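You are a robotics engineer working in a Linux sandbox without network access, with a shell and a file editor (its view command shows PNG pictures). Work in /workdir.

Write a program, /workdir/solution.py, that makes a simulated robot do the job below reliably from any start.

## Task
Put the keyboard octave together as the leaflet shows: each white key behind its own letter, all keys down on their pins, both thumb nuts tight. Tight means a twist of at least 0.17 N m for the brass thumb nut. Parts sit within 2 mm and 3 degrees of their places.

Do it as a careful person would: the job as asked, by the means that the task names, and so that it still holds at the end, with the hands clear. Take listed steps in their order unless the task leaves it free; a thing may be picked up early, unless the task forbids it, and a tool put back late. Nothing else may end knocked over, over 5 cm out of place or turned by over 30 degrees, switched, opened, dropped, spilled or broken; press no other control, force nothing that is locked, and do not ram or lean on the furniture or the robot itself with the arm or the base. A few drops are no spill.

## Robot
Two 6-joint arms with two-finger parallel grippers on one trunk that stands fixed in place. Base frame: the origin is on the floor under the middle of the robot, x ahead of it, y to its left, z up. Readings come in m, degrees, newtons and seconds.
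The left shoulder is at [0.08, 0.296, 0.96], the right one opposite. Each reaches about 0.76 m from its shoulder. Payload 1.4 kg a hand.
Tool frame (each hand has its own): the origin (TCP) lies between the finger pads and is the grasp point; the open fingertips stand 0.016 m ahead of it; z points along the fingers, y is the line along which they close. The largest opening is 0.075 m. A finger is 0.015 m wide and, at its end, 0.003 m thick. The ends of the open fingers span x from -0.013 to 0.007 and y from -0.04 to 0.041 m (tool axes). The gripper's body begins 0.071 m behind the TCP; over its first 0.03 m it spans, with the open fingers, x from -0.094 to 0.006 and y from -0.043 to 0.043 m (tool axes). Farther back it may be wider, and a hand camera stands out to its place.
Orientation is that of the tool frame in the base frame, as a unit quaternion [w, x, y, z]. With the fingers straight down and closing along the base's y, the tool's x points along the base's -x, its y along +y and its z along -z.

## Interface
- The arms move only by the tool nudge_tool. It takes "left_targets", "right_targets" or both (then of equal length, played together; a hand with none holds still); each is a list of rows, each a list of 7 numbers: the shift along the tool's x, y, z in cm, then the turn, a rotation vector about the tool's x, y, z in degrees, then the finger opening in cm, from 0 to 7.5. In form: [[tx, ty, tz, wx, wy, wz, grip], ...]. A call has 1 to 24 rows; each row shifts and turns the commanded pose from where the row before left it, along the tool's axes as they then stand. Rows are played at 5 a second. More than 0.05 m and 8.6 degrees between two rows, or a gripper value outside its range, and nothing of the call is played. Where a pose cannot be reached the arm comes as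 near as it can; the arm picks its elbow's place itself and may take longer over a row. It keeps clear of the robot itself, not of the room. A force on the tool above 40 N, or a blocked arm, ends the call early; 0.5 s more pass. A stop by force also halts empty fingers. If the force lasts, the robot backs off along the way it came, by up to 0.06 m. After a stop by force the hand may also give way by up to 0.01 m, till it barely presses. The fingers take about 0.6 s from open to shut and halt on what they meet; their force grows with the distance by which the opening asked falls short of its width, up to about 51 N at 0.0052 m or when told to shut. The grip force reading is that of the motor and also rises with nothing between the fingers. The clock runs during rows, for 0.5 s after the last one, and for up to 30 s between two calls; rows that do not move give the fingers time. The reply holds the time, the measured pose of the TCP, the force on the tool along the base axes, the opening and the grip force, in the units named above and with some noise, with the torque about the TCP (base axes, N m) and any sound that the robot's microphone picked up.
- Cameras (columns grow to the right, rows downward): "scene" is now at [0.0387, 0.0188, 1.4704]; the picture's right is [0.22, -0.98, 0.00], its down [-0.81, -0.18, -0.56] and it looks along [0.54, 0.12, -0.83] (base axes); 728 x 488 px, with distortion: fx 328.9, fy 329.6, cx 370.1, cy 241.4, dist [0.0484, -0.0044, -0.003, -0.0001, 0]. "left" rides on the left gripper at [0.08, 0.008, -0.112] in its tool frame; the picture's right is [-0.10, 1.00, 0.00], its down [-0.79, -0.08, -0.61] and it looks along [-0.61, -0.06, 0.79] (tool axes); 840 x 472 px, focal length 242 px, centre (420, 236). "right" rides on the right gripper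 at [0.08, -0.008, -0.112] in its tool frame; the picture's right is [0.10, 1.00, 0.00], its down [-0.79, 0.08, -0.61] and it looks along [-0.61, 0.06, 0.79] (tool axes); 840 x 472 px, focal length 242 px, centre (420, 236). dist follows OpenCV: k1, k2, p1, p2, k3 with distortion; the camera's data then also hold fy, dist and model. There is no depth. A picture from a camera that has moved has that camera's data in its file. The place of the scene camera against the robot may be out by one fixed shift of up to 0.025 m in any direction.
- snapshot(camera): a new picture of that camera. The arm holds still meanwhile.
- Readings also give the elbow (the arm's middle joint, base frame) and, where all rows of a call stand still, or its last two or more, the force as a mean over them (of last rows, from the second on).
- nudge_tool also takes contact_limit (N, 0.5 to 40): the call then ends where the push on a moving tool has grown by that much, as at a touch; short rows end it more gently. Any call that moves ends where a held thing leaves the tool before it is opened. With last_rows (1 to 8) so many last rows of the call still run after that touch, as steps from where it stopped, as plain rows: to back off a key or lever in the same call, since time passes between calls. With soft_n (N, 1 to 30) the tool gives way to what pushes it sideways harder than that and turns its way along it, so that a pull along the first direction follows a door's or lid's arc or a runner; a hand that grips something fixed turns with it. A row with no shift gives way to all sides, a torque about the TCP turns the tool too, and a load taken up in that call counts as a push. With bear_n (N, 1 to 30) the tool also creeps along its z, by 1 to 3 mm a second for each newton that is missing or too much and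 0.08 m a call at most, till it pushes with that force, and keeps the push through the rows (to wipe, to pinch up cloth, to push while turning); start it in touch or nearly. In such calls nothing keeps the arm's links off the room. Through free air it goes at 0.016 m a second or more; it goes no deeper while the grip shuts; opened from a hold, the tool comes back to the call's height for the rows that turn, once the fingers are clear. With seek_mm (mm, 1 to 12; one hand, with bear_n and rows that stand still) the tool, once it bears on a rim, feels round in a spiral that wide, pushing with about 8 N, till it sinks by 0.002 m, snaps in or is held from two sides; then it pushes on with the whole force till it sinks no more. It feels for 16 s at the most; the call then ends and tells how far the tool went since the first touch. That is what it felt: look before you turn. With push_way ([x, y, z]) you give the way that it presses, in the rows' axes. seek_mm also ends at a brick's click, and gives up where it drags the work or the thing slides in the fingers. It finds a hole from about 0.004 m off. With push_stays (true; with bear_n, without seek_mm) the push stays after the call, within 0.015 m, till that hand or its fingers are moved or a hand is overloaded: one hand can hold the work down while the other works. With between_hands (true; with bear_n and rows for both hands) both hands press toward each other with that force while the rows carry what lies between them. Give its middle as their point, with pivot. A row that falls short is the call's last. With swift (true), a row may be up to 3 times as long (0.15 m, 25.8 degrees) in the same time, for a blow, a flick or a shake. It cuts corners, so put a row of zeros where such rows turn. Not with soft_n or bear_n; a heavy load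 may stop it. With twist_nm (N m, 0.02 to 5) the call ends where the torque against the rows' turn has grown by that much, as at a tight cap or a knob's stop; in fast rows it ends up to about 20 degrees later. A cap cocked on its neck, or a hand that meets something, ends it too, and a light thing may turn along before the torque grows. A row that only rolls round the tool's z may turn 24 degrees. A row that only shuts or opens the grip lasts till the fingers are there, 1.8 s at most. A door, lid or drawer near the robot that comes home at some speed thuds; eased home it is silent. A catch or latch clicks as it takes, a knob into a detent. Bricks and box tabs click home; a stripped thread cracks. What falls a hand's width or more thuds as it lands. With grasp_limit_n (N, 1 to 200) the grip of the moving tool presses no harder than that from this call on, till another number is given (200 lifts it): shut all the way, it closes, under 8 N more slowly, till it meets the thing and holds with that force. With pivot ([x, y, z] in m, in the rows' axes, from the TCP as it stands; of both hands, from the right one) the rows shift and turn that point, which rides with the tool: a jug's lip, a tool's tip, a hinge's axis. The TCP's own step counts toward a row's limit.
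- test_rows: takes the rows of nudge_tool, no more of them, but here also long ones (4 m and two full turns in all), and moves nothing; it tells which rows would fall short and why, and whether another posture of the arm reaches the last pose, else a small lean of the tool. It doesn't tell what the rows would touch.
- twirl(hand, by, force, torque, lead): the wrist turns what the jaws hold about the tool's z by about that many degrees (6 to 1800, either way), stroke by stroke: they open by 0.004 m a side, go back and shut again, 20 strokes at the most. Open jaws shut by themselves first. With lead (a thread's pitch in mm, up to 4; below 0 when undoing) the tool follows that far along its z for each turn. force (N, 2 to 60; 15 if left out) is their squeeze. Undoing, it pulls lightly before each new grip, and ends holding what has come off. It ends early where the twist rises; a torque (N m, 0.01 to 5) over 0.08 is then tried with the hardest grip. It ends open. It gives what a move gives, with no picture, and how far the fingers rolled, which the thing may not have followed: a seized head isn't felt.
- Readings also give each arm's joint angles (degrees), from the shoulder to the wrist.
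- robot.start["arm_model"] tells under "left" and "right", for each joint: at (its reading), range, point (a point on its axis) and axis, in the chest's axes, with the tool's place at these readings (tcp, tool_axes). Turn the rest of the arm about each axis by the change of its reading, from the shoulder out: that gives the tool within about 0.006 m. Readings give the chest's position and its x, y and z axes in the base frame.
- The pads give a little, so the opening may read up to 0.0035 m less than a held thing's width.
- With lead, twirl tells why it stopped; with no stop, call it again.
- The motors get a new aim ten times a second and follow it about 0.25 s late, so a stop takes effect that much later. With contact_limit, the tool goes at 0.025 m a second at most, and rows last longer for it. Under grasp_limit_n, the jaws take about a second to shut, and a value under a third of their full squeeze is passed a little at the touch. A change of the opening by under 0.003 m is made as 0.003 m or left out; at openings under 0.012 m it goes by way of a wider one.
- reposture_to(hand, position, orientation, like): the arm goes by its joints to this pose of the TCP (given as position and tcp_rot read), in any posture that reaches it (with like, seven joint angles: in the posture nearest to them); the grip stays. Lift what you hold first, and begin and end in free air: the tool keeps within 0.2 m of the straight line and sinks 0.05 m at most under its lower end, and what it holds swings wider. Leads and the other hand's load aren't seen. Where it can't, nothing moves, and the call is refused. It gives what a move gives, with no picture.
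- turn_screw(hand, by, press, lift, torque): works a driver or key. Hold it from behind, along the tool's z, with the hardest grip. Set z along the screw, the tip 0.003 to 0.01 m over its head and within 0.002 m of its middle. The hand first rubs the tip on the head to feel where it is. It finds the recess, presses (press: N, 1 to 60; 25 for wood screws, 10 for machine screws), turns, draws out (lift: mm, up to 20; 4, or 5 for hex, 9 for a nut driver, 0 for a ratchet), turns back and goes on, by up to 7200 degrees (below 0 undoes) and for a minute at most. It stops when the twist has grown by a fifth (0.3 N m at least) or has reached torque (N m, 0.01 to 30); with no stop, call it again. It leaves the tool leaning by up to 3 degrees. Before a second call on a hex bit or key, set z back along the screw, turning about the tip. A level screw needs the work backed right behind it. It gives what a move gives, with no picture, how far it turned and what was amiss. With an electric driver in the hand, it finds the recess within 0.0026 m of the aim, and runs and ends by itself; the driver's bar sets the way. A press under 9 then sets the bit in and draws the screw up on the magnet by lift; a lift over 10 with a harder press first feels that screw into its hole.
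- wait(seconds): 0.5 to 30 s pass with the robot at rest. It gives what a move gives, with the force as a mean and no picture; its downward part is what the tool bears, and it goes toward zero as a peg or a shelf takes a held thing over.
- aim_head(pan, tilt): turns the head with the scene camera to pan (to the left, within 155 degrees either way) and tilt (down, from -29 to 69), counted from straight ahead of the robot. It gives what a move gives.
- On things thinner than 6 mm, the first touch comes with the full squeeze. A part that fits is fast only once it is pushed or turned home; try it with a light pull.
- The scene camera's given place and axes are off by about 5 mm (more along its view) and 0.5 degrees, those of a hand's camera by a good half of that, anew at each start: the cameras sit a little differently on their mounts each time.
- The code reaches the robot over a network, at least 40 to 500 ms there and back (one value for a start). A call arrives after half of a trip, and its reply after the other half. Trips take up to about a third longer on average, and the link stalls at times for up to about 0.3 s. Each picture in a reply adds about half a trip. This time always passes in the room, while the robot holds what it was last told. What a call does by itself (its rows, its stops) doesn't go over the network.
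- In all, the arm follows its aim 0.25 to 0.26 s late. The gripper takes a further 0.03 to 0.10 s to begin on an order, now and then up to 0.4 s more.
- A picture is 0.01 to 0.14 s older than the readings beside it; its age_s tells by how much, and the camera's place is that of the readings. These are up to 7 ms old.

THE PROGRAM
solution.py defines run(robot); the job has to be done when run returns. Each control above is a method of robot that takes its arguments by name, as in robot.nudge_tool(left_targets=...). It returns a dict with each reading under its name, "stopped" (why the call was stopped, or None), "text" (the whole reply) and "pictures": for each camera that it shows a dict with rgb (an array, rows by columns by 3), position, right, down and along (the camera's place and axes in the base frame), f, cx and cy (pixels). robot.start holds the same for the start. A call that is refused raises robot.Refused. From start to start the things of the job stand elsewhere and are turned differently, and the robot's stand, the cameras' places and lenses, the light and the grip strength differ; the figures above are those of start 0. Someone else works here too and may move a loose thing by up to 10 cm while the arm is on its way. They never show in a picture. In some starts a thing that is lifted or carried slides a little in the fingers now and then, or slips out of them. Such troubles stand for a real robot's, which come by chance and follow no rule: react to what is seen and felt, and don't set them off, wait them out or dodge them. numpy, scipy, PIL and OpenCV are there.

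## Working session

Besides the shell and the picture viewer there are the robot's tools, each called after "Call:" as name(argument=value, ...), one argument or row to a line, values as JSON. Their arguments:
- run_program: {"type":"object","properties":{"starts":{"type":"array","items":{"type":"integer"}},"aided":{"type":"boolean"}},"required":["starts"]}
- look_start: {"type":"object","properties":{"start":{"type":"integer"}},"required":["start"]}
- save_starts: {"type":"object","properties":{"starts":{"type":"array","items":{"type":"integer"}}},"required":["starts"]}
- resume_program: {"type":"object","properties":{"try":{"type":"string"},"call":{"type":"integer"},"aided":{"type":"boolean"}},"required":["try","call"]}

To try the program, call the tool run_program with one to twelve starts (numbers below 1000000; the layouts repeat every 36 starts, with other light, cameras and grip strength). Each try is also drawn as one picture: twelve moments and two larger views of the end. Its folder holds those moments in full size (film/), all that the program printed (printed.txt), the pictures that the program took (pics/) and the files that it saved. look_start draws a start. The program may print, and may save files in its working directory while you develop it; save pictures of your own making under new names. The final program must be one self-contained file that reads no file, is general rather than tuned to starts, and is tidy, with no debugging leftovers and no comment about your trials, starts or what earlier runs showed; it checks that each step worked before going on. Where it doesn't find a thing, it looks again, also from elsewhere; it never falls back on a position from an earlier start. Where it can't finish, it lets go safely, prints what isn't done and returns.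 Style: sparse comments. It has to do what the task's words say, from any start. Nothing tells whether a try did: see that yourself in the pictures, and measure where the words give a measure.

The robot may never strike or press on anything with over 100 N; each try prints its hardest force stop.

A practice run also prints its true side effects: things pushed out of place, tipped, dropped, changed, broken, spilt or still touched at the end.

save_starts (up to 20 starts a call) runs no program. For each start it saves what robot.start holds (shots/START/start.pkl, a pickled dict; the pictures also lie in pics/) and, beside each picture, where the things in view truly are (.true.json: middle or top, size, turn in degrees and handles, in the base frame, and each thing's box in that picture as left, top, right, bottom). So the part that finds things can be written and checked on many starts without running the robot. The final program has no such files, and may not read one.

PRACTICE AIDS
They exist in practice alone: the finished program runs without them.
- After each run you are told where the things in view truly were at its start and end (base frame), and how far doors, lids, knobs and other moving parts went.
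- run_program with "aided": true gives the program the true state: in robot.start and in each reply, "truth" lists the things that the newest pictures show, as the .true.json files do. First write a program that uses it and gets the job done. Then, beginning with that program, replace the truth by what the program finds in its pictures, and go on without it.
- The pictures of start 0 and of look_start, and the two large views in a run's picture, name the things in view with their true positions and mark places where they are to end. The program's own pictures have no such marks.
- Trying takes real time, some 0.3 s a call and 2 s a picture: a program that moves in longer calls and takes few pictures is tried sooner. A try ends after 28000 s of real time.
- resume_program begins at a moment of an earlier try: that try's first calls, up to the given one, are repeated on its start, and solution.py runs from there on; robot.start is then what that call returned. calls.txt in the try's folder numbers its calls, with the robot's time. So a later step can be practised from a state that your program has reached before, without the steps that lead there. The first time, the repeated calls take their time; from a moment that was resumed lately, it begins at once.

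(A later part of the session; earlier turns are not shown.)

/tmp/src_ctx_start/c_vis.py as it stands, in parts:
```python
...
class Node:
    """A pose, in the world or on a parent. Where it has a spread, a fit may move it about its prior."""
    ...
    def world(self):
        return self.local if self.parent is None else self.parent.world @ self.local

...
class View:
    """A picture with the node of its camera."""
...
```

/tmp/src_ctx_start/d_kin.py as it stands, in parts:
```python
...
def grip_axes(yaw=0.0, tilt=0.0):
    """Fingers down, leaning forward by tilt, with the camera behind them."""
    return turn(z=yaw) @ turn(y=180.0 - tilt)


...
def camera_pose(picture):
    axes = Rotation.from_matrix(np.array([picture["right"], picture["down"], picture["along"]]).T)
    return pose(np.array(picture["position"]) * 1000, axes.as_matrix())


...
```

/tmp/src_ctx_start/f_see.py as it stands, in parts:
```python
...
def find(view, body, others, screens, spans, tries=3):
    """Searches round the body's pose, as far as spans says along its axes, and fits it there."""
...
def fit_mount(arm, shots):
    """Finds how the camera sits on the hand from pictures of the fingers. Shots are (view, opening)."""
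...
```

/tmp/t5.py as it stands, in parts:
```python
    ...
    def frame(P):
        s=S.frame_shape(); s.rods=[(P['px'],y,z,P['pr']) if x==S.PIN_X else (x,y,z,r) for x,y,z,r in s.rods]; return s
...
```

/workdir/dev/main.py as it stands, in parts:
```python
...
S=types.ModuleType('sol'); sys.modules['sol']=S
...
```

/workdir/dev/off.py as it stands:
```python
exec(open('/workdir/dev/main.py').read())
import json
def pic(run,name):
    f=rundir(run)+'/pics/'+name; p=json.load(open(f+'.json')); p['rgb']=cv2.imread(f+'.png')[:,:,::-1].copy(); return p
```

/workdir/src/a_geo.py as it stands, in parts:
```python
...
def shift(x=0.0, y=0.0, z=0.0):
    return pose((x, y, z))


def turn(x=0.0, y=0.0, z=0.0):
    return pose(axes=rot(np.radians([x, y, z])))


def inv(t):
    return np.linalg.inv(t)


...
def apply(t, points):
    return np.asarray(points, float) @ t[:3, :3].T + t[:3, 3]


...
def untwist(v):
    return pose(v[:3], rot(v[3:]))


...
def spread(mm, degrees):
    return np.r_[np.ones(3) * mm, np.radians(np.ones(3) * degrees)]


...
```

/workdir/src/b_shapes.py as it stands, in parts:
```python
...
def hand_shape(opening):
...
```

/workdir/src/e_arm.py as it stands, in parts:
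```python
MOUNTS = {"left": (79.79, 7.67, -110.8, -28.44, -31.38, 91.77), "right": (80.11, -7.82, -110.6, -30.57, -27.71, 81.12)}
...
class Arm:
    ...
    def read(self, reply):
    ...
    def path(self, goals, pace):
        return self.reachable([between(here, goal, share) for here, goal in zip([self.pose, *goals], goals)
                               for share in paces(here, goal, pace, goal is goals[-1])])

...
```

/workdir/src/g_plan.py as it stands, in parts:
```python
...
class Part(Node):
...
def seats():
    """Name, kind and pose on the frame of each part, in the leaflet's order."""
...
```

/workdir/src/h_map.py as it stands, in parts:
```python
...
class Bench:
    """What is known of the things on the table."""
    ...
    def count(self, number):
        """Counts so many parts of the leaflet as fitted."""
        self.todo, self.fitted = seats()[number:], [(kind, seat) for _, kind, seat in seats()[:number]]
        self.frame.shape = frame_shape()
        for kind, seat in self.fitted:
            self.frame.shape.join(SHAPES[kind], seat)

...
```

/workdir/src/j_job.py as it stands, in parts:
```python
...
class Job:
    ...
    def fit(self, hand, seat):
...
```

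```bash
cd /workdir && ls runs/033_start30 runs/033_start30/pics | grep -v json | tr '\n' ' '; cat dev/sh.py; sed -n 776,860p runs/033_start30/calls.txt | awk '{printf "%s:%s:%s ", $1,$2,substr($4,1,3)}'
```

```text
runs/033_start30: calls.txt film film.png pics printed.txt solution.py  runs/033_start30/pics: 000_left.png 000_right.png 000_scene.png 006_scene.png 009_scene.png 015_left.png 017_left.png 020_left.png 022_left.png 025_left.png 027_left.png 031_scene.png 034_right.png 036_right.png 039_right.png 041_right.png 044_right.png 046_right.png 050_scene.png 053_left.png 055_left.png 061_left.png 063_left.png 066_left.png 072_left.png 074_left.png 080_left.png 082_left.png 084_left.png 091_left.png 094_left.png 098_left.png 104_left.png 109_left.png 113_left.png 118_left.png 121_left.png 123_left.png 129_left.png 132_left.png 135_left.png 138_left.png 143_left.png 149_left.png 152_left.png 158_left.png 164_right.png 166_right.png 173_right.png 175_right.png 185_right.png 189_right.png 191_right.png 193_right.png 199_right.png 204_left.png 206_left.png 214_left.png 217_left.png 220_left.png 224_left.png 226_left.png 228_left.png 234_left.png 236_left.png 238_left.png 248_left.png 250_left.png 254_left.png 257_left.png 261_left.png 265_left.png 270_left.png 272_left.png 274_left.png 284_left.png 286_left.png 294_left.png 301_left.png 305_left.png 308_left.png 313_left.png 318_right.png 320_right.png 328_right.png 331_right.png 336_right.png 340_right.png 344_right.png 352_right.png 355_right.png 360_right.png 362_right.png 364_right.png 372_right.png 375_right.png 383_right.png 388_right.png 394_right.png 397_right.png 403_right.png 405_right.png 407_right.png 411_right.png 413_right.png 423_right.png 425_right.png 429_right.png 432_right.png 435_right.png 440_right.png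 443_right.png 445_right.png 453_right.png 455_right.png 467_right.png 479_right.png 481_right.png 485_right.png 488_right.png 491_right.png 496_right.png 499_right.png 501_right.png 508_right.png 511_right.png 522_right.png 524_right.png 530_right.png 533_right.png 540_right.png 544_right.png 547_right.png 553_right.png 555_right.png 557_right.png 562_right.png 564_right.png 569_right.png 572_right.png 574_right.png 579_right.png 583_right.png 587_right.png 592_right.png 594_right.png 596_right.png 598_right.png 600_right.png 603_right.png 608_right.png 610_right.png 612_right.png 617_right.png 619_right.png 626_right.png 637_right.png 641_right.png 643_right.png 647_right.png 651_right.png 653_right.png 655_right.png 657_right.png 659_right.png 665_right.png 667_right.png 669_right.png 675_right.png 677_right.png 680_right.png 683_right.png 687_right.png 691_right.png 693_right.png 695_right.png 700_right.png 702_right.png 707_right.png 710_right.png 712_right.png 719_right.png 722_right.png 729_right.png 732_right.png 741_left.png 743_left.png 774_left.png 801_left.png 830_left.png 834_scene.png 836_right.png 838_right.png 843_right.png 845_right.png 855_right.png 857_right.png 860_right.png 864_right.png 867_right.png 871_right.png 876_right.png 879_right.png 891_right.png 905_right.png 932_right.png 953_right.png 957_scene.png import sys,glob,cv2,numpy as np
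exec(open('/workdir/dev/dv.py').read())
a=sys.argv[1].split('.'); d=glob.glob('/workdir/runs/%03d_start%s'%(int(a[0]),a[1] if a[1:] else '*'))[0]; sc=float(sys.argv[2]); ims=[]
for a in sys.argv[3:]:
    for f in sorted(glob.glob(d+'/'+a)):
        if f.endswith('json'): continue
        im=cv2.imread(f)
        if '/pics/' in f and 'scene' not in f: im=im[::-1,::-1].copy()
        im=cv2.resize(im,None,fx=sc,fy=sc,interpolation=cv2.INTER_AREA if sc<1 else cv2.INTER_CUBIC); cv2.putText(im,os.path.basename(f)[:-4],(4,14),0,.5,(255,0,255),1); ims.append(im)
sheet(ims)
776:1336.8:nud 777:1340.7:nud 778:1344.6:nud 779:1344.7:sna 780:1351.4:nud 781:1351.5:sna 782:1353.4:nud 783:1353.7:sna 784:1356.3:nud 785:1357.4:nud 786:1358.8:nud 787:1360.9:nud 788:1361.0:sna 789:1365.1:nud 790:1365.2:sna 791:1368.4:nud 792:1369.7:nud 793:1370.9:nud 794:1372.0:nud 795:1373.0:nud 796:1374.1:nud 797:1375.1:nud 798:1376.2:nud 799:1377.3:nud 800:1377.4:sna 801:1379.0:nud 802:1379.2:sna 803:1380.7:nud 804:1382.0:nud 805:1382.1:sna 806:1383.6:nud 807:1384.8:nud 808:1385.8:nud 809:1386.0:sna 810:1388.3:nud 811:1390.4:nud 812:1390.5:sna 813:1395.1:nud 814:1399.2:nud 815:1403.2:nud 816:1403.3:sna 817:1404.9:nud 818:1406.3:nud 819:1408.6:nud 820:1412.7:nud 821:1412.8:sna 822:1416.5:nud 823:1416.6:sna 824:1419.1:nud 825:1425.3:nud 826:1427.2:nud 827:1430.8:nud 828:1432.1:nud 829:1433.3:nud 830:1434.4:nud 831:1435.8:nud 832:1441.1:nud 833:1442.6:nud 834:1446.3:nud 835:1446.4:sna 836:1448.4:nud 837:1449.7:nud 838:1451.1:nud 839:1456.0:nud 840:1457.5:nud 841:1461.2:nud 842:1462.4:nud 843:1463.7:nud 844:1464.7:nud 845:1466.2:nud 846:1471.2:nud 847:1472.6:nud 848:1476.3:nud 849:1476.5:sna 850:1478.2:nud 851:1479.5:nud 852:1480.5:nud 853:1482.0:nud 854:1487.7:nud 855:1489.1:nud 856:1492.8:nud 857:1494.1:nud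 858:1495.1:nud 859:1496.5:nud 860:1501.8:nud 
```

```bash
cd /workdir && python dev/sh.py 33.30 0.9 'pics/741_left*' 'pics/774_left*' 'pics/801_left*' 'pics/830_left*' 'pics/891_right*' 'pics/953_right*'
```

```text
(no output)
```

View /tmp/a.png

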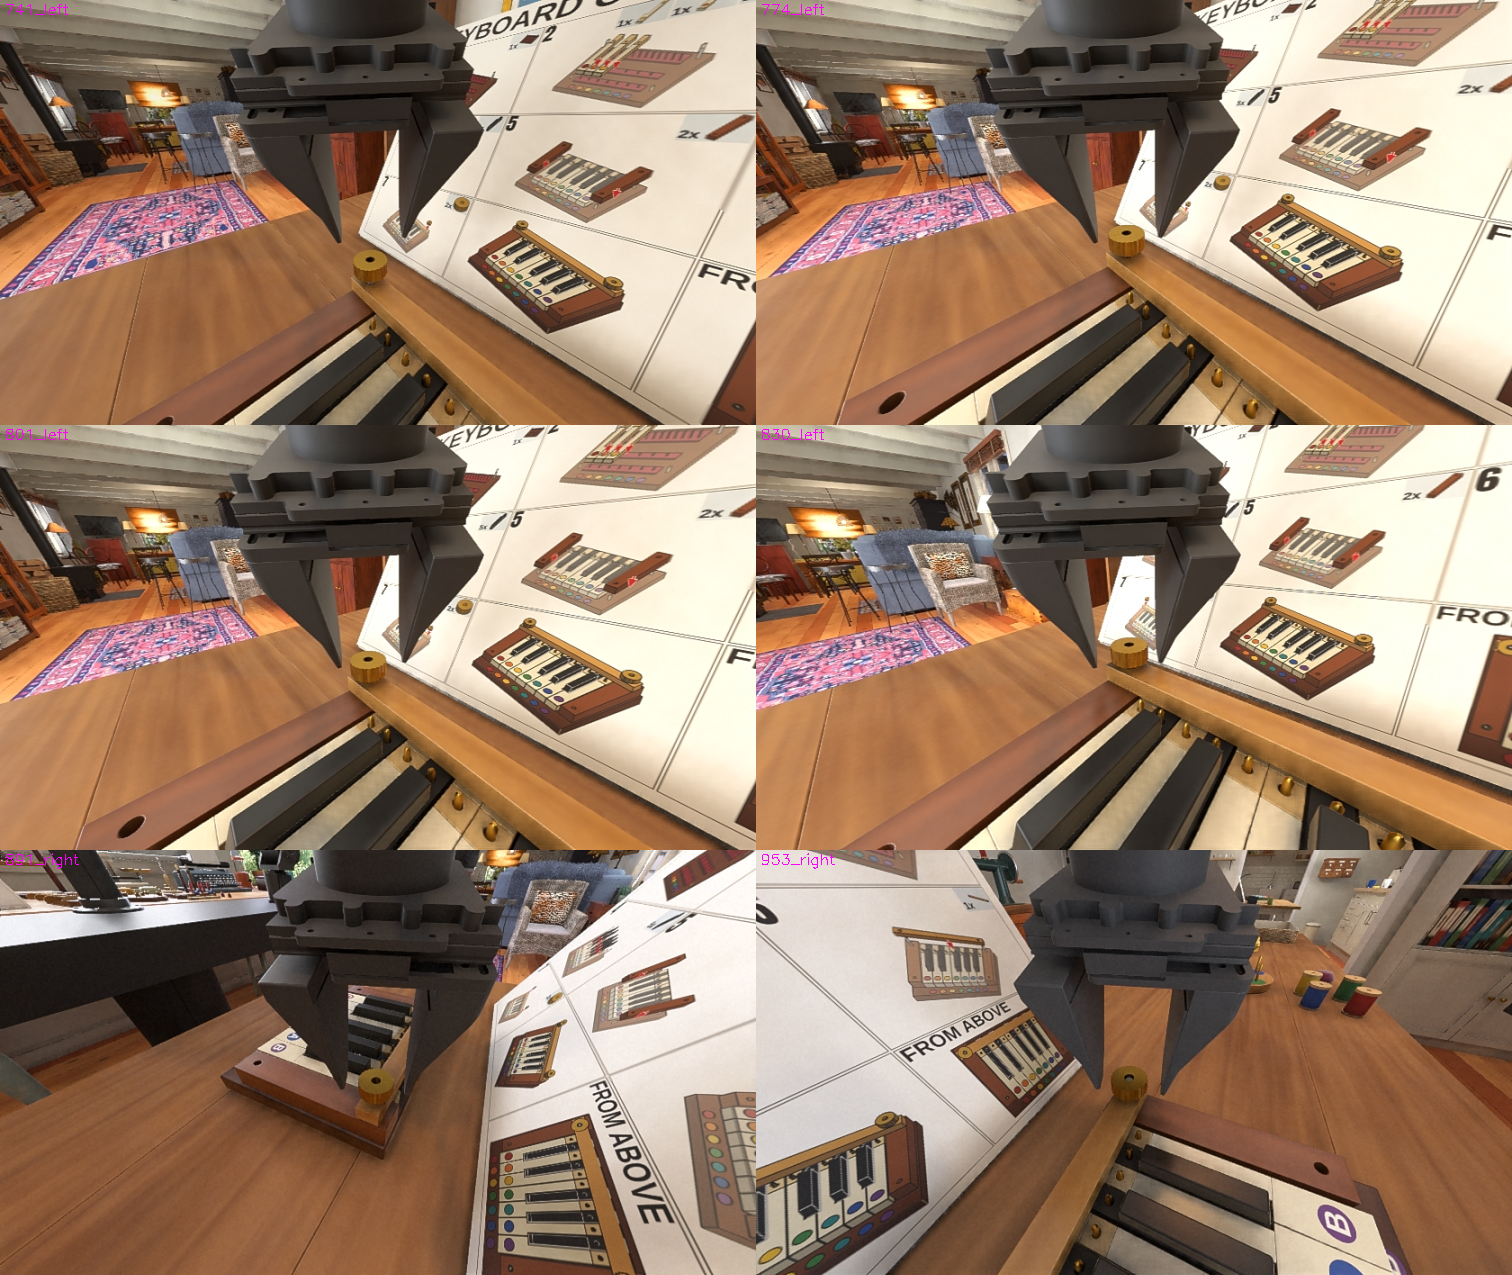

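```bash
cd /workdir && sed -n 1,110p src/g_plan.py; cat dev/main.py
```

```text
# ---------------------------------------------------------------- planning

LEAN = 30
FLANKS = [(x, side * y, z) for x in range(-94, 7, 20) for side in (1, -1)
          for y, z in ((33, -58), (43, -71), (43, -101), (36, -130), (36, -160), (36, -190))]


class Part(Node):
    def __init__(self, kind, local, parent=None):
        super().__init__(local, SHAPES[kind], parent)
        self.kind, self.merit = kind, 0.0

    @property
    def middle(self):
        return apply(self.world, middle_of(self.kind))


def alike(kind):
    """The turns that leave a part of this kind as it was."""
    return np.array(LIKENESS.get(kind, [EYE]))


def body_points(kind):
    """Points on the underside of a part."""
    low, high = (np.array([f(c, axis=0) for c in SHAPES[kind].corners]) for f in (np.min, np.max))
    return np.array([(x, y, 0.0) for a, b in zip(low, high) if a[2] < 5
                     for x in np.linspace(a[0], b[0], int((b[0] - a[0]) / 11) + 2)
                     for y in np.linspace(a[1], b[1], int((b[1] - a[1]) / 15) + 2)])


def hull_points(kind):
    """Points on all sides of a part."""
    return np.vstack([body_points(kind), np.vstack(SHAPES[kind].corners)])


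def hand_points(arm, opening, rolled=False):
    """Points on the fingers, and a little outside the gripper's body and the camera. A rolled hand shows its flanks."""
    finger = [(6, 17), (6, 9), (6, 0), (6, -12), (6, -27), (7, -45), (-7.7, 13), (-15, 5), (-23, -4), (-34, -16), (-48, -32)]
    points = [(x, side * (opening / 2 + y), z) for x, z in finger for side in (1, -1)
              for y in (0, np.interp(z, [-42, -11.5, 17], [20, 7.7, 3]))]
    wide = 47 + opening / 4
    points += FLANKS if rolled else [(x, y, -54 + min(x + 50, 0) / 4) for x in np.linspace(-98, 15, 7) for y in np.linspace(-wide, wide, 7)]
    housing = [(x + 9 * (1 if arm.name == "right" else -1), y, z) for x in (-23, -8, 8, 23) for y in (-23, 0, 23) for z in (-26, 3)]
    return np.vstack([points, apply(arm.mount, housing)])


def finger_pose(x, y, z, yaw, tilt):
    """The tool's pose that has the lowest corner of the fingers at this place."""
    return shift(x, y, z) @ grip_axes(yaw, tilt) @ shift(-6, 0, -17)


class Grasp:
    """A hold of a part: along is where the finger ends lie on it, and tip how high."""

    def __init__(self, along, tip, tilt, width, yaw=0, aside=0.0, final=False, cost=0.0):
        self.pose = finger_pose(along, aside, tip, yaw, tilt)
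        self.tip, self.tilt, self.width, self.final = tip, tilt, width, final
        self.cost, self.seating = cost + ((tilt - 20) / 30) ** 2, 0.0


def tipped_grasps(kind):
    """Shallow holds across a tipped part. A nut is turned over about the line along which the fingers close."""
    name, out = base(kind), []
    half = TAILS[LETTERS.index(name)] / 2 if name in LETTERS else np.vstack(SHAPES[name].corners)[:, 1].max()
    low, high = {"black": (0, 27.8), "cheek": (0, 21.4), "rail": (0, 12), "nut": (4, 14)}.get(name, (0, 16))
    places = {"black": (-30, -16, -55), "cheek": (-60, -35, -85), "rail": (0, -35, 35), "nut": (0,)}.get(name, (-55, -30, 0))
    for cost, x in enumerate(places):
        waist = apply(RESTS[kind], [(x, y, z) for y in (-half, half) for z in (low, high)])
        (_, aside, middle), width, top = waist.mean(0), np.ptp(waist[:, 1]), waist[:, 2].max()
        for yaw, way in ((0, 1), (180, -1)):
            out += [Grasp(x - 4 * way, top - 5, tilt, width, yaw, aside, name != "nut", 0.5 * cost) for tilt in (5, 12, 20, 28)]
            out += [Grasp(x - 4 * way, top - 8, tilt, width, yaw, aside, cost=0.5 * cost) for tilt in (36, 42, 47, 51)]
    for yaw, tilt in [(yaw, tilt) for yaw in (90, -90) for tilt in (-35, 47) if name == "nut"]:
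        corner = apply(shift(0, aside, max(middle, 8.5)) @ grip_axes(yaw, tilt), (5, 0, 5))
        out.append(Grasp(corner[0], corner[2], tilt, 23.5, yaw, corner[1], True, -((tilt - 20) / 30) ** 2))
    return out


def leaning(kind):
    """How a tipped part touches down against its next resting pose. It falls the rest of the way."""
    landed = RESTS.get(righted(kind), EYE) @ inv(RESTS[kind])
    lean = {"nut": 8, "black": 20}.get(base(kind), LEAN) * np.sign(landed[1, 2])
    return grounded(SHAPES[kind], turn(x=lean) @ landed, 7.0 * (base(kind) in LETTERS))


def grasps_of(kind):
    if kind in TIPPED:
        return tipped_grasps(kind)
    out = []
    for tilt in (5, 12, 20, 28, 36, 42, 47, 51):
        if kind in LETTERS:
            i = LETTERS.index(kind)
            tip = 10.0 if kind == "F" else 4.0
            out += [Grasp(x + tilt / 4, tip, tilt, TAILS[i], final=tilt < 45, cost=cost) for x, cost in ((-30, 0), (-46, 0.5))]
            out += [Grasp(x, 4, tilt, TAILS[i], yaw, cost=0.3) for x, yaw in ((-62, 0), (-45, 180), (-10, 180), (16, 180))]
            out += [Grasp(-113, 4, tilt, 22.5, 0, head_y(i), cost=0.3), Grasp(-95, 4, tilt, 22.5, 180, head_y(i), cost=0.3)]
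        elif kind == "black":
            out += [Grasp(x, 17.5, tilt, 10.2, final=tilt < 45, cost=cost) for x, cost in ((-22, 0), (-38, 0.5))]
            out += [Grasp(x, 17.5, tilt, 10.2, yaw, cost=0.3) for x, yaw in ((-64, 0), (-18, 180), (-45, 180))]
        elif kind == "cheek":
            out += [Grasp(x + 0.45 * tilt, 13, tilt, 26.8, final=tilt < 45, cost=cost) for x, cost in ((-46, 0), (-62, 0.6))]
            out += [Grasp(x, 9, tilt, 26.8, cost=cost) for x, cost in ((-75, 0.2), (-100, 0.5), (-122, 1.0))]
        elif kind == "rail":
            out += [Grasp(x, 4, tilt, 17.8, final=tilt < 40, cost=cost) for x, cost in ((-55, 0), (-30, 0.3), (-78, 0.4), (0, 0.8))]
        else:
            out.append(Grasp(tilt / 8 - 6, 3.5, tilt, 23.5, final=tilt < 50))
    return out

import sys,glob,types,pickle,time,os,traceback
os.environ['OMP_NUM_THREADS']='1'
sys.path.insert(0,'/workdir/dev')
S=types.ModuleType('sol'); sys.modules['sol']=S
for _f in sorted(glob.glob('/workdir/src/*.py')): exec(compile(open(_f).read(),_f,'exec'),S.__dict__)
import numpy as np, cv2
from lib0 import Log
np.set_printoptions(suppress=True,linewidth=220,precision=2)
_src=open('/workdir/dev/dv.py').read(); exec(_src[_src.index('def tw('):_src.index('def sheet(')],S.__dict__); tw=S.tw
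class G: n=0; t=0; depth=0; out=None; last=None; seat=None; t0=time.time(); pics=True; job=None; fr=None
def say(*a):
    if G.out is None: G.out=open('trace.txt','a')
    print('%4d %4.0f'%(G.n,G.t),' '*G.depth,*a,file=G.out,flush=True)
class L2(Log):
    def put(s,name,kw,r):
        Log.put(s,name,kw,r); G.n+=name!='start'; G.t=r.get('t',G.t)
        if r.get('stopped'): say('STOPPED',r['stopped'])
        for line in r.get('text','').splitlines():
            if any(w in line.lower() for w in ('sound','heard','out of reach')): say('TEXT',line[:200])
_fit=S.fit
def fit(scenes,*a):
    G.last=scenes[0]
    if len(scenes[0][1])>1 or getattr(scenes[0][1][0],'shape',None) is S.SHAPES['frame']: G.fr=scenes[0]
    return _fit(scenes,*a)
S.fit=fit
def overlay(tag):
    if G.pics and G.last:
        sc=G.last
        if tag.startswith('sight') and G.fr is not sc and G.fr[0] is sc[0]: sc=(sc[0],list(G.fr[1])+list(sc[1])[:len(sc[1])==1 and hasattr(sc[1][0],'kind')],sc[2][:1])
        e=S.Edges(*sc); e.search(1.5)
        if len(e.uv)>3: cv2.imwrite('d%04d_%s.jpg'%(G.n,tag),S.draw(e,2,flip=G.last[0].size[0]>800),[1,88])
def wrapm(cls,name,before=None,after=None,pic=False):
    f=getattr(cls,name)
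    def g(self,*a,**k):
        if before: say(name,before(self,*a,**k))
        G.depth+=1; n=G.n
        try: r=f(self,*a,**k)
        except Exception as e:
            G.depth-=1; say(name,'RAISED',repr(e))
            if pic: overlay(name+'X')
            raise
        G.depth-=1
        if after:
            x=after(self,r,*a,**k)
            if x is not None: say(name+'=',x)
        if pic: overlay(name)
        return r
    setattr(cls,name,g)
def rel(h): return '' if h.held is None or G.seat is None else '%s'%tw(S.inv(G.seat)@h.pose@h.held.local)
def P(p): return '%s(%d,%d,%d)%.2f'%(p.kind,*p.middle[:2],S.heading(p.world),p.merit)
def setseat(h,seat): G.seat=seat; return h.held.kind
def setfix(h,*a): G.fix=h.fix; return ''
H,J=S.Hand,S.Job
wrapm(J,'survey',None,lambda j,r:'frame %s %.2f '%(tw(j.bench.frame.world)[[0,1,5]],j.bench.frame.score)+' '.join(map(P,j.bench.loose))+' missing %s'%j.bench.missing())
wrapm(J,'carry',lambda j,part,leg,seat:'%s %s cost %.1f tilt %d at %s -> %s'%(P(part),leg[1].name,leg[0],leg[2].tilt,S.apply(leg[2].pose,S.TIP).round(),None if leg[4] is None else tw(leg[4])[[0,1,5]].round()),lambda j,r,*a:'%s real %.0f'%(r,time.time()-G.t0))
wrapm(H,'calibrate',None,lambda h,r:'%s off %s base %s'%(h.name,h.offsets,tw(h.base)))
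wrapm(H,'locate',None,lambda h,r,part,reach:'%.2f/%d fix %s yaw %.1f'%(G.last[1][0].score,G.last[1][0].seen,h.fix[:3,3],S.heading(part.world)),True)
wrapm(H,'pick',None,lambda h,r,*a:r and 'open %.1f score %.2f in hand %s'%(h.opening,h.held.score,tw(h.grasp.pose@h.held.local)),True)
wrapm(H,'thread',setseat)
wrapm(H,'seat',lambda h,*s:'')
wrapm(H,'sight',None,lambda h,r,*a,**k:'%s fr %.2f'%(rel(h),h.bench.frame.score)+('' if h.held is None else ' held %.2f %s'%(h.held.score,tw(h.grasp.pose@h.held.local)[[0,2,4]])),True)
for m in("dip","lower"): wrapm(S.Arm,m,None,lambda h,r,*a,**k:'%s %s'%(r,rel(h)) if h.held is not None else None)
wrapm(H,'inspect',None,lambda h,r,*a:'%s %.2f'%(tw(r),G.last[1][0].score),True)
for m in('press','drag','pull_frame','set_down'): wrapm(H,m,lambda h,*a:h.name)
wrapm(S.Arm,'haul',lambda h,g:'open %.1f'%h.opening,lambda h,r,g:tw(S.inv(g)@h.pose))
def save(job):
    r=job.robot
    for o in [job]+job.hands: o.robot=None
    keep=[h.reply for h in job.hands]
    for h in job.hands: h.reply={k:v for k,v in h.reply.items() if k!='pictures'}
    pickle.dump((job,G.n),open('ck%04d.pkl'%G.n,'wb'))
    for o in [job]+job.hands: o.robot=r
    say('checkpoint',G.n,len(job.bench.todo))
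def restore(robot,path):
    job,G.n=pickle.load(open(path,'rb')); r=L2(robot)
    for o in [job]+job.hands: o.robot=r
    return job
_p=J.persist
def persist(self,*a): _p(self,*a); save(self)
J.persist=persist
def guarded(f):
    try: f()
    except Exception as e: say(traceback.format_exc()); print('ENDED',repr(e))
def reshape(job):
    b=job.bench; b.frame.shape=S.frame_shape()
    for k,s in b.fitted: b.frame.shape.join(S.SHAPES[k],s)
    for p in b.loose: p.shape=S.SHAPES[p.kind]
    return job
_c=S.Arm.call
def call(self,*a,**k):
    if G.n>G.limit: raise SystemError('call limit')
    return _c(self,*a,**k)
S.Arm.call=call; G.limit=1e9
def record(name):
    f=getattr(H,name)
    def g(self,*a,**k):
        try: return f(self,*a,**k)
        finally:
            b=self.bench
            pickle.dump(dict(n=G.n,what=name,tool=self.pose,mount=self.mount,open=self.opening,frame=b.frame.world,fitted=list(b.fitted),loose=[(q.kind,q.world) for q in b.loose],
                held=None if self.held is None else (self.held.kind,self.held.local),grasp=self.grasp and self.grasp.pose,width=self.grasp and self.grasp.width,hand=self.name,seat=G.seat,score=(b.frame.score,self.held and self.held.score)),open('views.pkl','ab'))
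    setattr(H,name,g)
for _n in('sight','locate','pick'): record(_n)
def views(run,base=0):
    from lib0 import load
    d=rundir(run); L=load(d); f=open(d+'/views.pkl','rb'); out=[]
    while 1:
        try: o=pickle.load(f)
        except EOFError: return out
        ps=list(L[o['n']-base][2]['pictures'].values()) if o['n']-base<len(L) else []
        if ps and ps[0]['file']: o['p']=ps[0]; out.append(o)
def scene_of(o):
    tool=S.Node(o['tool']); v=S.View(dict(o['p'],rgb=cv2.imread(o['p']['file'])[:,:,::-1].copy()),S.Node(o['mount'],parent=tool))
    fr=S.Part('frame',o['frame']); fr.shape=S.frame_shape()
    for k,s in o['fitted']: fr.shape.join(S.SHAPES[k],s)
    return v,tool,S.Node(S.EYE,S.hand_shape(o['open']),tool,margin=1.5),fr
wrapm(H,'work_down',lambda h,p,*a:'%.1f'%(S.inv(G.seat)@p)[2,3],lambda h,r,*a:r)
wrapm(H,'tighten',lambda h,seat,g,a,b:'%s tilt %d %d..%d'%(h.name,g.tilt,a,b),lambda h,r,*a:'real %.0f'%(time.time()-G.t0))
wrapm(H,'wrench',None,lambda h,r,place,last,idle:'%.2f idle %.2f at %.0f'%(r,idle,S.heading(S.inv(place)@h.pose@S.inv(h.grasp.pose))))
wrapm(H,'stroke',None,lambda h,r,place,a,b,*x,**k:'%s tq %.2f open %.1f'%(tw(S.inv(place@S.turn(z=b))@h.pose@S.inv(h.grasp.pose)),h.twist_at(place),h.opening))
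wrapm(J,'scan',lambda j,k:j.bench.missing(),lambda j,r,k:' '.join(map(P,j.bench.loose)))
wrapm(H,'withdraw',None,None)
def main(robot):
    job=S.Job(L2(robot)); G.job=job
    try: job.prepare(); job.assemble(); print('DONE real %.0f'%(time.time()-G.t0))
    except S.Trouble as e: say(traceback.format_exc()); print('GAVE UP at',job.done,e); job.give_up()
    except Exception as e: say(traceback.format_exc()); print('CRASH at',job.done,repr(e))
def rundir(run):
    a=str(run).split('.'); return glob.glob('/workdir/runs/%03d_start%s'%(int(a[0]),a[1] if a[1:] else '*'))[0]
```

```bash
cd /workdir && for d in runs/031_start1[0-9] runs/032*; do echo == $d; grep -E "inspect.*nut|wrench|tighten" $d/trace.txt | cut -c1-150 | tail -22; done 2>/dev/null | head -120
```

```text
== runs/031_start11
== runs/031_start12
 768 1287  tighten right tilt 36 110..0
 822 1406   wrench= 0.20 idle 0.10 at 12
 928 1688   wrench= 0.00 idle 0.06 at 2
 946 1716   wrench= 0.38 idle 0.06 at 91
 949 1721  tighten= real 3632
 970 1763  tighten right tilt 12 110..-70
1043 1939   wrench= 0.35 idle 0.07 at 85
1046 1944  tighten= real 4306
== runs/031_start13
 921 1574  tighten left tilt 28 50..-110
1027 1829   wrench= 0.10 idle 0.06 at 0
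1052 1893   wrench= 0.50 idle 0.07 at -89
1055 1898  tighten= real 3797
1085 1956  tighten right tilt 28 95..-60
1200 2265   wrench= 0.36 idle 0.08 at 48
1203 2270  tighten= real 5027
== runs/031_start14
 838 1571  tighten left tilt 12 85..-110
 912 1766   wrench= 0.35 idle 0.04 at 55
 915 1771  tighten= real 3127
== runs/031_start15
 693 1302  tighten left tilt 12 95..-110
 758 1475   wrench= 0.36 idle 0.07 at -55
 761 1481  tighten= real 2386
 790 1534  tighten right tilt 28 105..-40
 900 1829   wrench= 0.34 idle 0.07 at 82
 903 1834  tighten= real 3533
== runs/031_start16
 898 1408  tighten left tilt 20 65..-95
1002 1658   wrench= 0.38 idle 0.05 at 43
1005 1663  tighten= real 2861
1033 1711  tighten right tilt 36 95..-35
1165 2042   wrench= 0.43 idle 0.01 at -21
1168 2046  tighten= real 4076
== runs/031_start17
 997 1594  tighten left tilt 12 90..-110
1075 1787   wrench= 0.35 idle 0.04 at -94
1078 1791  tighten= real 3351
1109 1853  tighten right tilt 12 110..-75
1189 2045   wrench= 0.33 idle 0.07 at -51
1192 2050  tighten= real 4059
== runs/031_start18
 850 1426  tighten left tilt 12 100..-110
 922 1607   wrench= 0.38 idle 0.05 at 5
 925 1612  tighten= real 2801
 961 1678  tighten left tilt 36 40..-100
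1079 1994   wrench= 0.49 idle 0.03 at -90
1082 1999  tighten= real 4056
== runs/031_start19
1248 1955  tighten left tilt 36 35..-95
1387 2277   wrench= 0.33 idle 0.08 at -85
1390 2282  tighten= real 5495
1412 2322  tighten right tilt 12 110..-100
1484 2490   wrench= 0.41 idle 0.06 at 44
1487 2495  tighten= real 6107
== runs/032_start12
== runs/032_start14
== runs/032_start15
== runs/032_start17
== runs/032_start18
== runs/032_start19
== runs/032_start20
```

```bash
cd /workdir && for d in runs/031_start1[2-9]; do echo == $d; awk '/tighten (left|right)/{p=1} p&&/inspect=|wrench=|tighten (left|right)/{print} /tighten=/{p=0}' $d/trace.txt | awk '{ if ($3=="inspect=") {gsub(/[\[\]]/," "); printf "h%s(%s) ", $6,$10} else if ($3=="wrench=") printf "W%s@%s ", $4,$8; else printf "\n%s %s %s: ", $4,$6,$7}'; echo; done; awk '/tighten (left|right)/{p=1} p{print} /tighten=/{exit}' runs/031_start16/trace.txt | cut -c1-140 | tail -40
```

```text
== runs/031_start12

right 36 110..0: h5.89(0.94) h6.13(0.93) h5.32(0.92) h4.04(0.97) W0.20@12 h4.52(0.95) h1.76(0.98) h2.16(0.95) h0.81(0.95) W0.00@2 h0.06(0.97) W0.38@91 h0.03(0.96) 
right 12 110..-70: h6.14(0.98) h5.62(1.00) h4.6(1.00) h1.5(0.99) h0.15(0.99) W0.35@85 h0.03(1.00) 
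== runs/031_start13

left 28 50..-110: h5.94(0.99) h5.46(0.94) h3.95(0.96) h2.45(0.96) W0.10@0 h0.01(0.89) W0.50@-89 h-0.3(0.85) 
right 28 95..-60: h7.52(0.91) h5.47(0.93) h4.76(0.90) h3.33(1.00) h1.11(0.98) W0.36@48 h-0.3(0.92) 
== runs/031_start14

left 12 85..-110: h5.41(0.94) h5.14(0.91) h3.05(0.94) h0.8(1.00) W0.35@55 h-0.01(0.95) 
== runs/031_start15

left 12 95..-110: h5.94(1.00) h5.26(0.95) h2.98(0.97) h0.51(1.00) W0.36@-55 h-0.01(0.99) 
right 28 105..-40: h7.01(1.00) h7.86(0.96) h4.95(1.00) h3.24(1.00) h1.86(1.00) W0.34@82 h0.56(0.97) 
== runs/031_start16

left 20 65..-95: h5.12(0.98) h6.11(0.95) h3.88(1.00) h2.19(0.98) h0.36(1.00) W0.38@43 h-0.(0.97) 
right 36 95..-35: h6.(0.98) h6.26(0.94) h4.6(0.95) h4.35(0.98) h2.88(0.96) h2.66(0.99) h2.01(1.00) h0.(1.00) W0.43@-21 h0.01(0.97) 
== runs/031_start17

left 12 90..-110: h5.66(1.00) h5.22(0.97) h2.95(1.00) h0.01(0.98) W0.35@-94 h-0.49(0.99) 
right 12 110..-75: h6.81(1.00) h5.56(0.96) h4.87(1.00) h1.71(1.00) h0.89(0.97) W0.33@-51 h-0.11(0.97) 
== runs/031_start18

left 12 100..-110: h5.52(1.00) h5.57(0.97) h2.51(0.99) h0.92(0.97) W0.38@5 h-0.34(0.92) 
left 36 40..-100: h6.36(0.86) h6.31(0.98) h3.82(0.95) h3.09(0.97) h0.54(0.99) W0.49@-90 h0.02(0.96) 
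== runs/031_start19

left 36 35..-95: h5.7(0.95) h5.64(0.96) h4.83(1.00) h5.19(0.93) h4.43(0.95) h4.2(0.95) h3.04(0.96) h1.95(1.00) h1.01(0.95) h0.23(0.99) W0.33@-85 h0.08(0.88) 
right 12 110..-100: h5.92(0.98) h5.26(0.97) h3.03(0.96) h0.48(0.92) h0.13(0.96) W0.41@44 h-0.4(0.95) 
 907 1426   stroke= [ 0.09 -1.56 -2.77 -0.7   0.03  0.44] tq 0.06 open 22.6
 909 1432   stroke= [ 0.27 -0.94  1.74 -0.    0.17 -0.11] tq 0.00 open 40.6
 914 1444   stroke= [ 0.01 -1.28 -3.61 -0.4   0.18  0.22] tq 0.10 open 22.6
 916 1449   stroke= [-0.83  4.18 -3.3   0.71  0.23 -0.08] tq -0.00 open 40.6
 921 1460   stroke= [ 0.32 -1.11 -1.11 -0.25 -0.17  0.04] tq 0.05 open 22.9
 923 1466   stroke= [-0.04  3.92 -4.07  0.69  0.31 -0.08] tq -0.05 open 39.7
 926 1474   stroke= [ 0.41 -1.36 -1.13 -0.19 -0.06  0.61] tq 0.06 open 22.6
 928 1479   stroke= [-0.6   2.22 -0.49  0.4   0.26 -0.16] tq -0.07 open 39.4
 929 1479    sight=  fr 0.94
 929 1479   inspect= [-0.08  0.05  3.88  0.02 -0.1   0.  ] 1.00
 933 1490   stroke= [-0.33 -0.57  0.45 -0.32  0.12  0.36] tq 0.11 open 22.3
 935 1496   stroke= [-0.47 -0.41 -0.06 -0.13  0.1  -0.11] tq -0.04 open 40.3
 937 1504   stroke= [-0.41 -0.51  0.93 -0.1   0.09  0.26] tq -0.02 open 22.9
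 939 1510   stroke= [-0.07  0.02 -0.43 -0.02  0.1  -0.  ] tq -0.05 open 39.7
 941 1518   stroke= [-0.06 -0.41  1.45 -0.23 -0.1   0.42] tq 0.08 open 22.3
 943 1524   stroke= [-0.56 -0.39  0.21 -0.04  0.14 -0.04] tq 0.03 open 40.3
 946 1532   stroke= [-1.46  0.04  0.83 -0.11  0.17  0.31] tq 0.00 open 22.3
 948 1538   stroke= [ 0.66 -3.16  2.43 -0.55  0.01 -0.15] tq -0.04 open 40.3
 949 1538    sight=  fr 0.94
 949 1538   inspect= [ 0.07  0.14  2.19 -0.    0.17 -0.  ] 0.98
 952 1549   stroke= [ 0.27 -0.83 -0.23 -0.59 -0.01  0.43] tq 0.04 open 22.9
 954 1555   stroke= [ 0.89 -2.49  2.79 -0.58 -0.08 -0.14] tq -0.01 open 39.7
 958 1564   stroke= [ 0.01 -0.67  1.07 -0.39 -0.18  0.62] tq -0.00 open 22.3
 960 1570   stroke= [ 0.29 -1.27  3.28 -0.2   0.08 -0.15] tq -0.06 open 40.3
 965 1582   stroke= [-0.72 -0.26  1.3  -0.35  0.02  0.36] tq 0.04 open 22.3
 967 1587   stroke= [ 0.32 -0.46  3.5  -0.15  0.11 -0.14] tq -0.06 open 40.3
 973 1600   stroke= [-0.89 -0.37  6.25 -0.06 -0.26  1.03] tq 0.04 open 22.0
 975 1606   stroke= [-0.3   0.96 -3.4   0.18  0.19 -0.08] tq -0.05 open 40.0
 976 1606    sight=  fr 0.94
 976 1606   inspect= [-0.01  0.08  0.36  0.02  0.42  0.  ] 1.00
 982 1620   stroke= [ 0.37 -0.19 -3.41 -0.23 -0.31  0.38] tq -0.01 open 22.6
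 984 1625   stroke= [ 0.09  0.74 -1.31  0.12  0.01 -0.12] tq -0.04 open 39.7
 987 1635   stroke= [ 0.44 -0.93 -0.25 -0.48 -0.17  1.2 ] tq 0.11 open 22.6
 989 1641   stroke= [-0.13  1.72 -1.35  0.29  0.23 -0.05] tq -0.07 open 39.7
 991 1644    STOPPED stopped in row 3 (left hand): the torque grew by the amount asked; the commanded pose is now the measured one
 992 1644   stroke RAISED Stopped('the left arm stopped (stopped in row 3 (left hand): the torque grew by the amount asked; the commanded po
1002 1658   wrench= 0.38 idle 0.05 at 43
1004 1660    sight=  fr 0.87
1004 1660   inspect= [-0.02  0.07 -0.   -0.06  0.01 -0.  ] 0.97
1005 1663  tighten= real 2861
```

```bash
cd /workdir && cat > /tmp/t2.py <<'EOF'
exec(open('/workdir/dev/off.py').read())
class A: pass
def V(run,n): p=pic(run,n); return S.View(p,S.Node(S.camera_pose(p)))
def go(run,side,names,mountpics):
    arm=A(); arm.mount=S.untwist(np.r_[S.MOUNTS[side][:3],np.radians(S.MOUNTS[side][3:])])
    S.fit_mount(arm,[(V(run,'%03d_%s'%(n,side)),o) for n,o in mountpics])
    b=S.Bench(); b.frame=S.Part('frame',S.shift(455,0,740)); b.count(15 if side=='left' else 16)
    seat=S.seats()[15 if side=='left' else 16][2]
    for n in names:
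        v=V(run,'%03d_%s'%(n,side)); tool=S.Node(v.camera.world@S.inv(arm.mount)); v.camera=S.Node(arm.mount,parent=tool)
        hand=S.Node(S.EYE,S.hand_shape(40),tool,margin=1.5)
        best=[]
        tip=S.apply(tool.world,(0,0,12))
        for yaw in range(-30,31,6):
            for dz in (0,-25):
                fw=S.shift(*tip)@S.shift(z=dz-5)@S.turn(z=yaw)@S.inv(S.shift(*seat[:3,3]))
                fr=S.Node(fw,b.frame.shape,sigma=S.spread(10,4))
                S.find(v,fr,[],[hand],[(12,2),(12,2),(14,2),(0,0),(0,0),(4,2)]); best.append((fr.score,fr.world))
        fr=S.Node(max(best,key=lambda x:x[0])[1],b.frame.shape,sigma=S.spread(10,4))
        S.fit([(v,[fr],[hand])],(4,2.5,1.5,1.5))
        nut=S.Part('nut',fr.world@seat); nut.sigma=np.r_[1,1,4,np.radians([1,3,1])]
        S.find(v,nut,[fr],[hand],[(0,0),(0,0),(10,1),(0,0),(5,1),(0,0)])
        seated=S.Part('nut',fr.world@seat); seated.sigma=2*S.PLAY; S.fit([(v,[seated],[fr,hand])],(2,1.5))
        print(n,'fr %.2f'%fr.score,tw(fr.world),'nut %.2f'%nut.score,tw(S.inv(fr.world@seat)@nut.world),'seated %.2f'%seated.score,'tip',S.apply(S.inv(fr.world@seat)@tool.world,S.TIP),'tool',tw(S.inv(fr.world@seat)@tool.world@S.inv(S.grip_axes(0,0)))[3:])
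go('33.30','left',(741,743,774,801,830),[(15,75),(17,30),(20,75),(22,14),(25,50),(27,75)])
EOF
time python /tmp/t2.py
```

```text
741 fr 0.79 [449.05 -32.58 740.53   1.1   -0.95   0.19] nut 1.00 [-0.22  0.23  6.13 -0.28 -0.28 -0.  ] seated 0.35 tip [-0.31 -2.87 36.86] tool [ 11.85 -25.83  54.27]
743 fr 0.79 [448.81 -33.17 740.64   1.03  -0.76   0.26] nut 0.96 [-0.37  0.25  6.29 -0.27 -0.44 -0.01] seated 0.44 tip [ 1.   -2.35 15.05] tool [ 12.06 -26.49  54.16]
774 fr 0.80 [447.96 -34.17 740.68   1.03  -0.87   0.18] nut 0.99 [-0.38  0.28  4.45 -0.27 -0.41 -0.  ] seated 0.24 tip [-0.68 -1.55 13.  ] tool [ 12.27 -26.27  53.83]
801 fr 0.81 [448.16 -33.75 740.68   1.01  -0.82   0.26] nut 0.97 [-0.33  0.53  2.49 -0.27 -0.62 -0.01] seated 0.36 tip [ 0.35 -2.67 12.19] tool [ 12.02 -26.26  53.65]
830 fr 0.81 [447.75 -33.33 741.5    0.81  -0.96   0.48] nut 1.00 [ 0.05 -0.03  1.7  -0.25  0.3   0.  ] seated 0.28 tip [-1.23  0.44  0.15] tool [ 10.72 -26.95  44.64]
real	1m37.768s
user	1m26.795s
sys	0m1.643s
```

```bash
cd /workdir && cat runs/033_start27/printed.txt; ls runs/033_start27/pics | grep -v json | sed 's/.png//;s/_left/L/;s/_right/R/;s/_scene/S/' | tr '\n' ' '; grep -v -E "nudge_tool|snapshot" runs/033_start27/calls.txt | tr '\n' ';'; wc -l runs/033_start27/calls.txt
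```

```text
Looking again: the left arm stopped (stopped in row 7 (left hand): the held thing left the tool; the commanded pose is now the measured one).
Looking again: the left arm stopped (stopped in row 5 (left hand): the held thing left the tool; the commanded pose is now the measured one).
Looking again: the frame is not where it was.
Looking again: the right arm stopped (out of reach).
Looking again: the black key is not where it was.
Looking again: the black key is not where it was.
Looking again: the black key is not where it was.
Looking again: the black key is not where it was.
Looking again: the black key is not where it was.
Stopped because a step doesn't come to an end. Not done: black key A sharp, left cheek block, right cheek block, stop rail, left thumb nut, right thumb nut.
000L 000R 000S 007S 011L 014L 016L 019L 021L 024L 028S 031R 033R 036R 038R 041R 043R 047S 051R 053R 060R 062R 071R 073R 1000L 1004L 1006L 111S 114L 116L 120L 123L 136L 140L 145L 149L 151L 157L 159L 161L 172L 175L 183L 186L 189L 194L 196L 198L 212S 215L 217L 221L 223L 231L 236L 238L 244L 246L 248L 254L 262S 265L 267L 271L 273L 281L 283L 287L 289L 297L 299L 303L 305L 307L 313L 317L 319L 322L 324L 329L 331L 334L 342L 344L 347L 353L 358L 361L 366L 368L 370L 376L 379L 384L 387L 391L 396L 398L 400L 407L 409L 412L 422S 424L 426L 433L 435L 445R 447R 454R 456R 461R 465R 468R 470R 475R 477R 479R 485R 487R 494R 496R 500R 502R 507R 509R 511R 516R 518R 520R 525R 527R 531R 533R 536R 541R 543R 545R 551R 553R 562R 565R 567R 572R 574R 583S 585R 593S 596R 604S 607R 615S 617R 624S 627R 635S 638R 646S 649R 657S 660R 662R 670R 672R 676R 680R 682R 687R 689R 697S 699R 702S 704R 706R 710R 713R 720R 728S 730R 732R 737R 739R 746R 748R 752S 754R 761S 763R 770S 772R 779S 781R 788S 790R 797S 800R 803S 806R 809S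 811R 818S 821R 825S 827R 829R 834R 837R 846L 848L 852L 854L 866R 871S 874L 876L 880L 882L 892R 896L 898L 903L 905L 916R 920L 925S 927L 929L 933L 935L 942L 944L 946L 953L 955L 965R 970L 972L 982L 984L 991L 996S 998L 1 0.9 s reposture_to;2 1.9 s reposture_to;176 366.8 s reposture_to;222 472.0 s reposture_to;665 1505.7 s reposture_to;963 runs/033_start27/calls.txt
```

View /workdir/runs/033_start27/film.png

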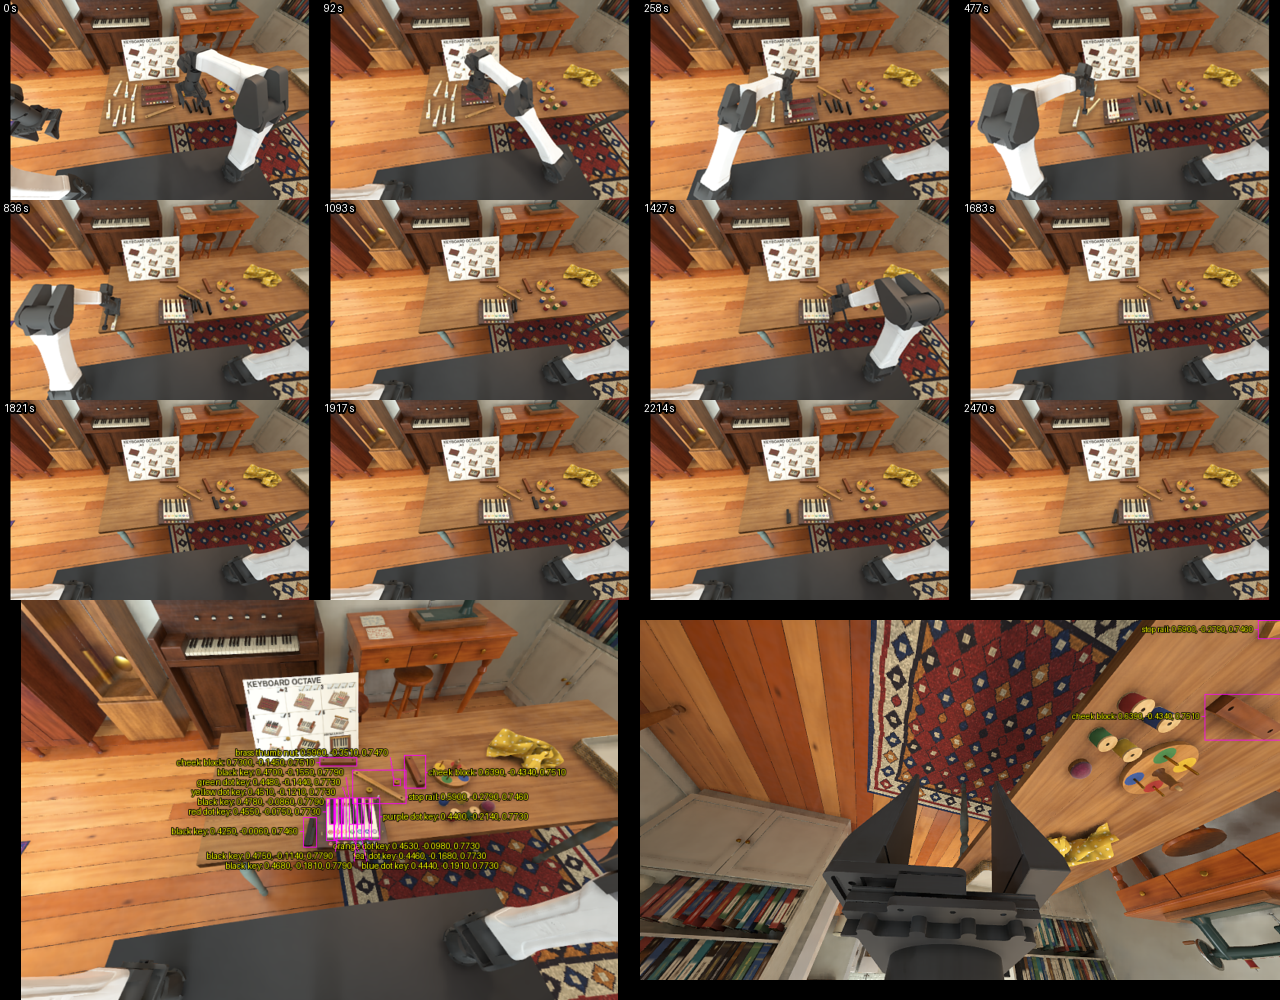

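```bash
cd /workdir && cat > /tmp/sheet2.py <<'EOF'
import sys,glob,cv2,numpy as np,os
exec(open('/workdir/dev/dv.py').read())
a=sys.argv[1].split('.'); d=glob.glob('/workdir/runs/%03d_start%s'%(int(a[0]),a[1] if a[1:] else '*'))[0]
box=[int(v) for v in sys.argv[2].split(',')]; ims=[]
for n in sys.argv[3:]:
    f=glob.glob(d+'/pics/%03d_*.png'%int(n))[0]; im=cv2.imread(f)
    if 'scene' in f: im=cv2.resize(im[box[1]:box[3],box[0]:box[2]],(500,330),interpolation=cv2.INTER_CUBIC)
    else: im=cv2.resize(im[::-1,::-1][90:420,170:670].copy(),(500,330))
    cv2.putText(im,os.path.basename(f)[:-4],(4,14),0,.5,(255,0,255),1); ims.append(im)
while len(ims)%3: ims.append(ims[0]*0)
cv2.imwrite('/tmp/a.png',np.vstack([np.hstack(ims[i:i+3]) for i in range(0,len(ims),3)]))
EOF
cp /tmp/sheet2.py dev/sh2.py; python dev/sh2.py 33.27 320,160,560,320 422 562 565 567 572 574 583 585 593 596 607 657
```

```text
(no output)
```

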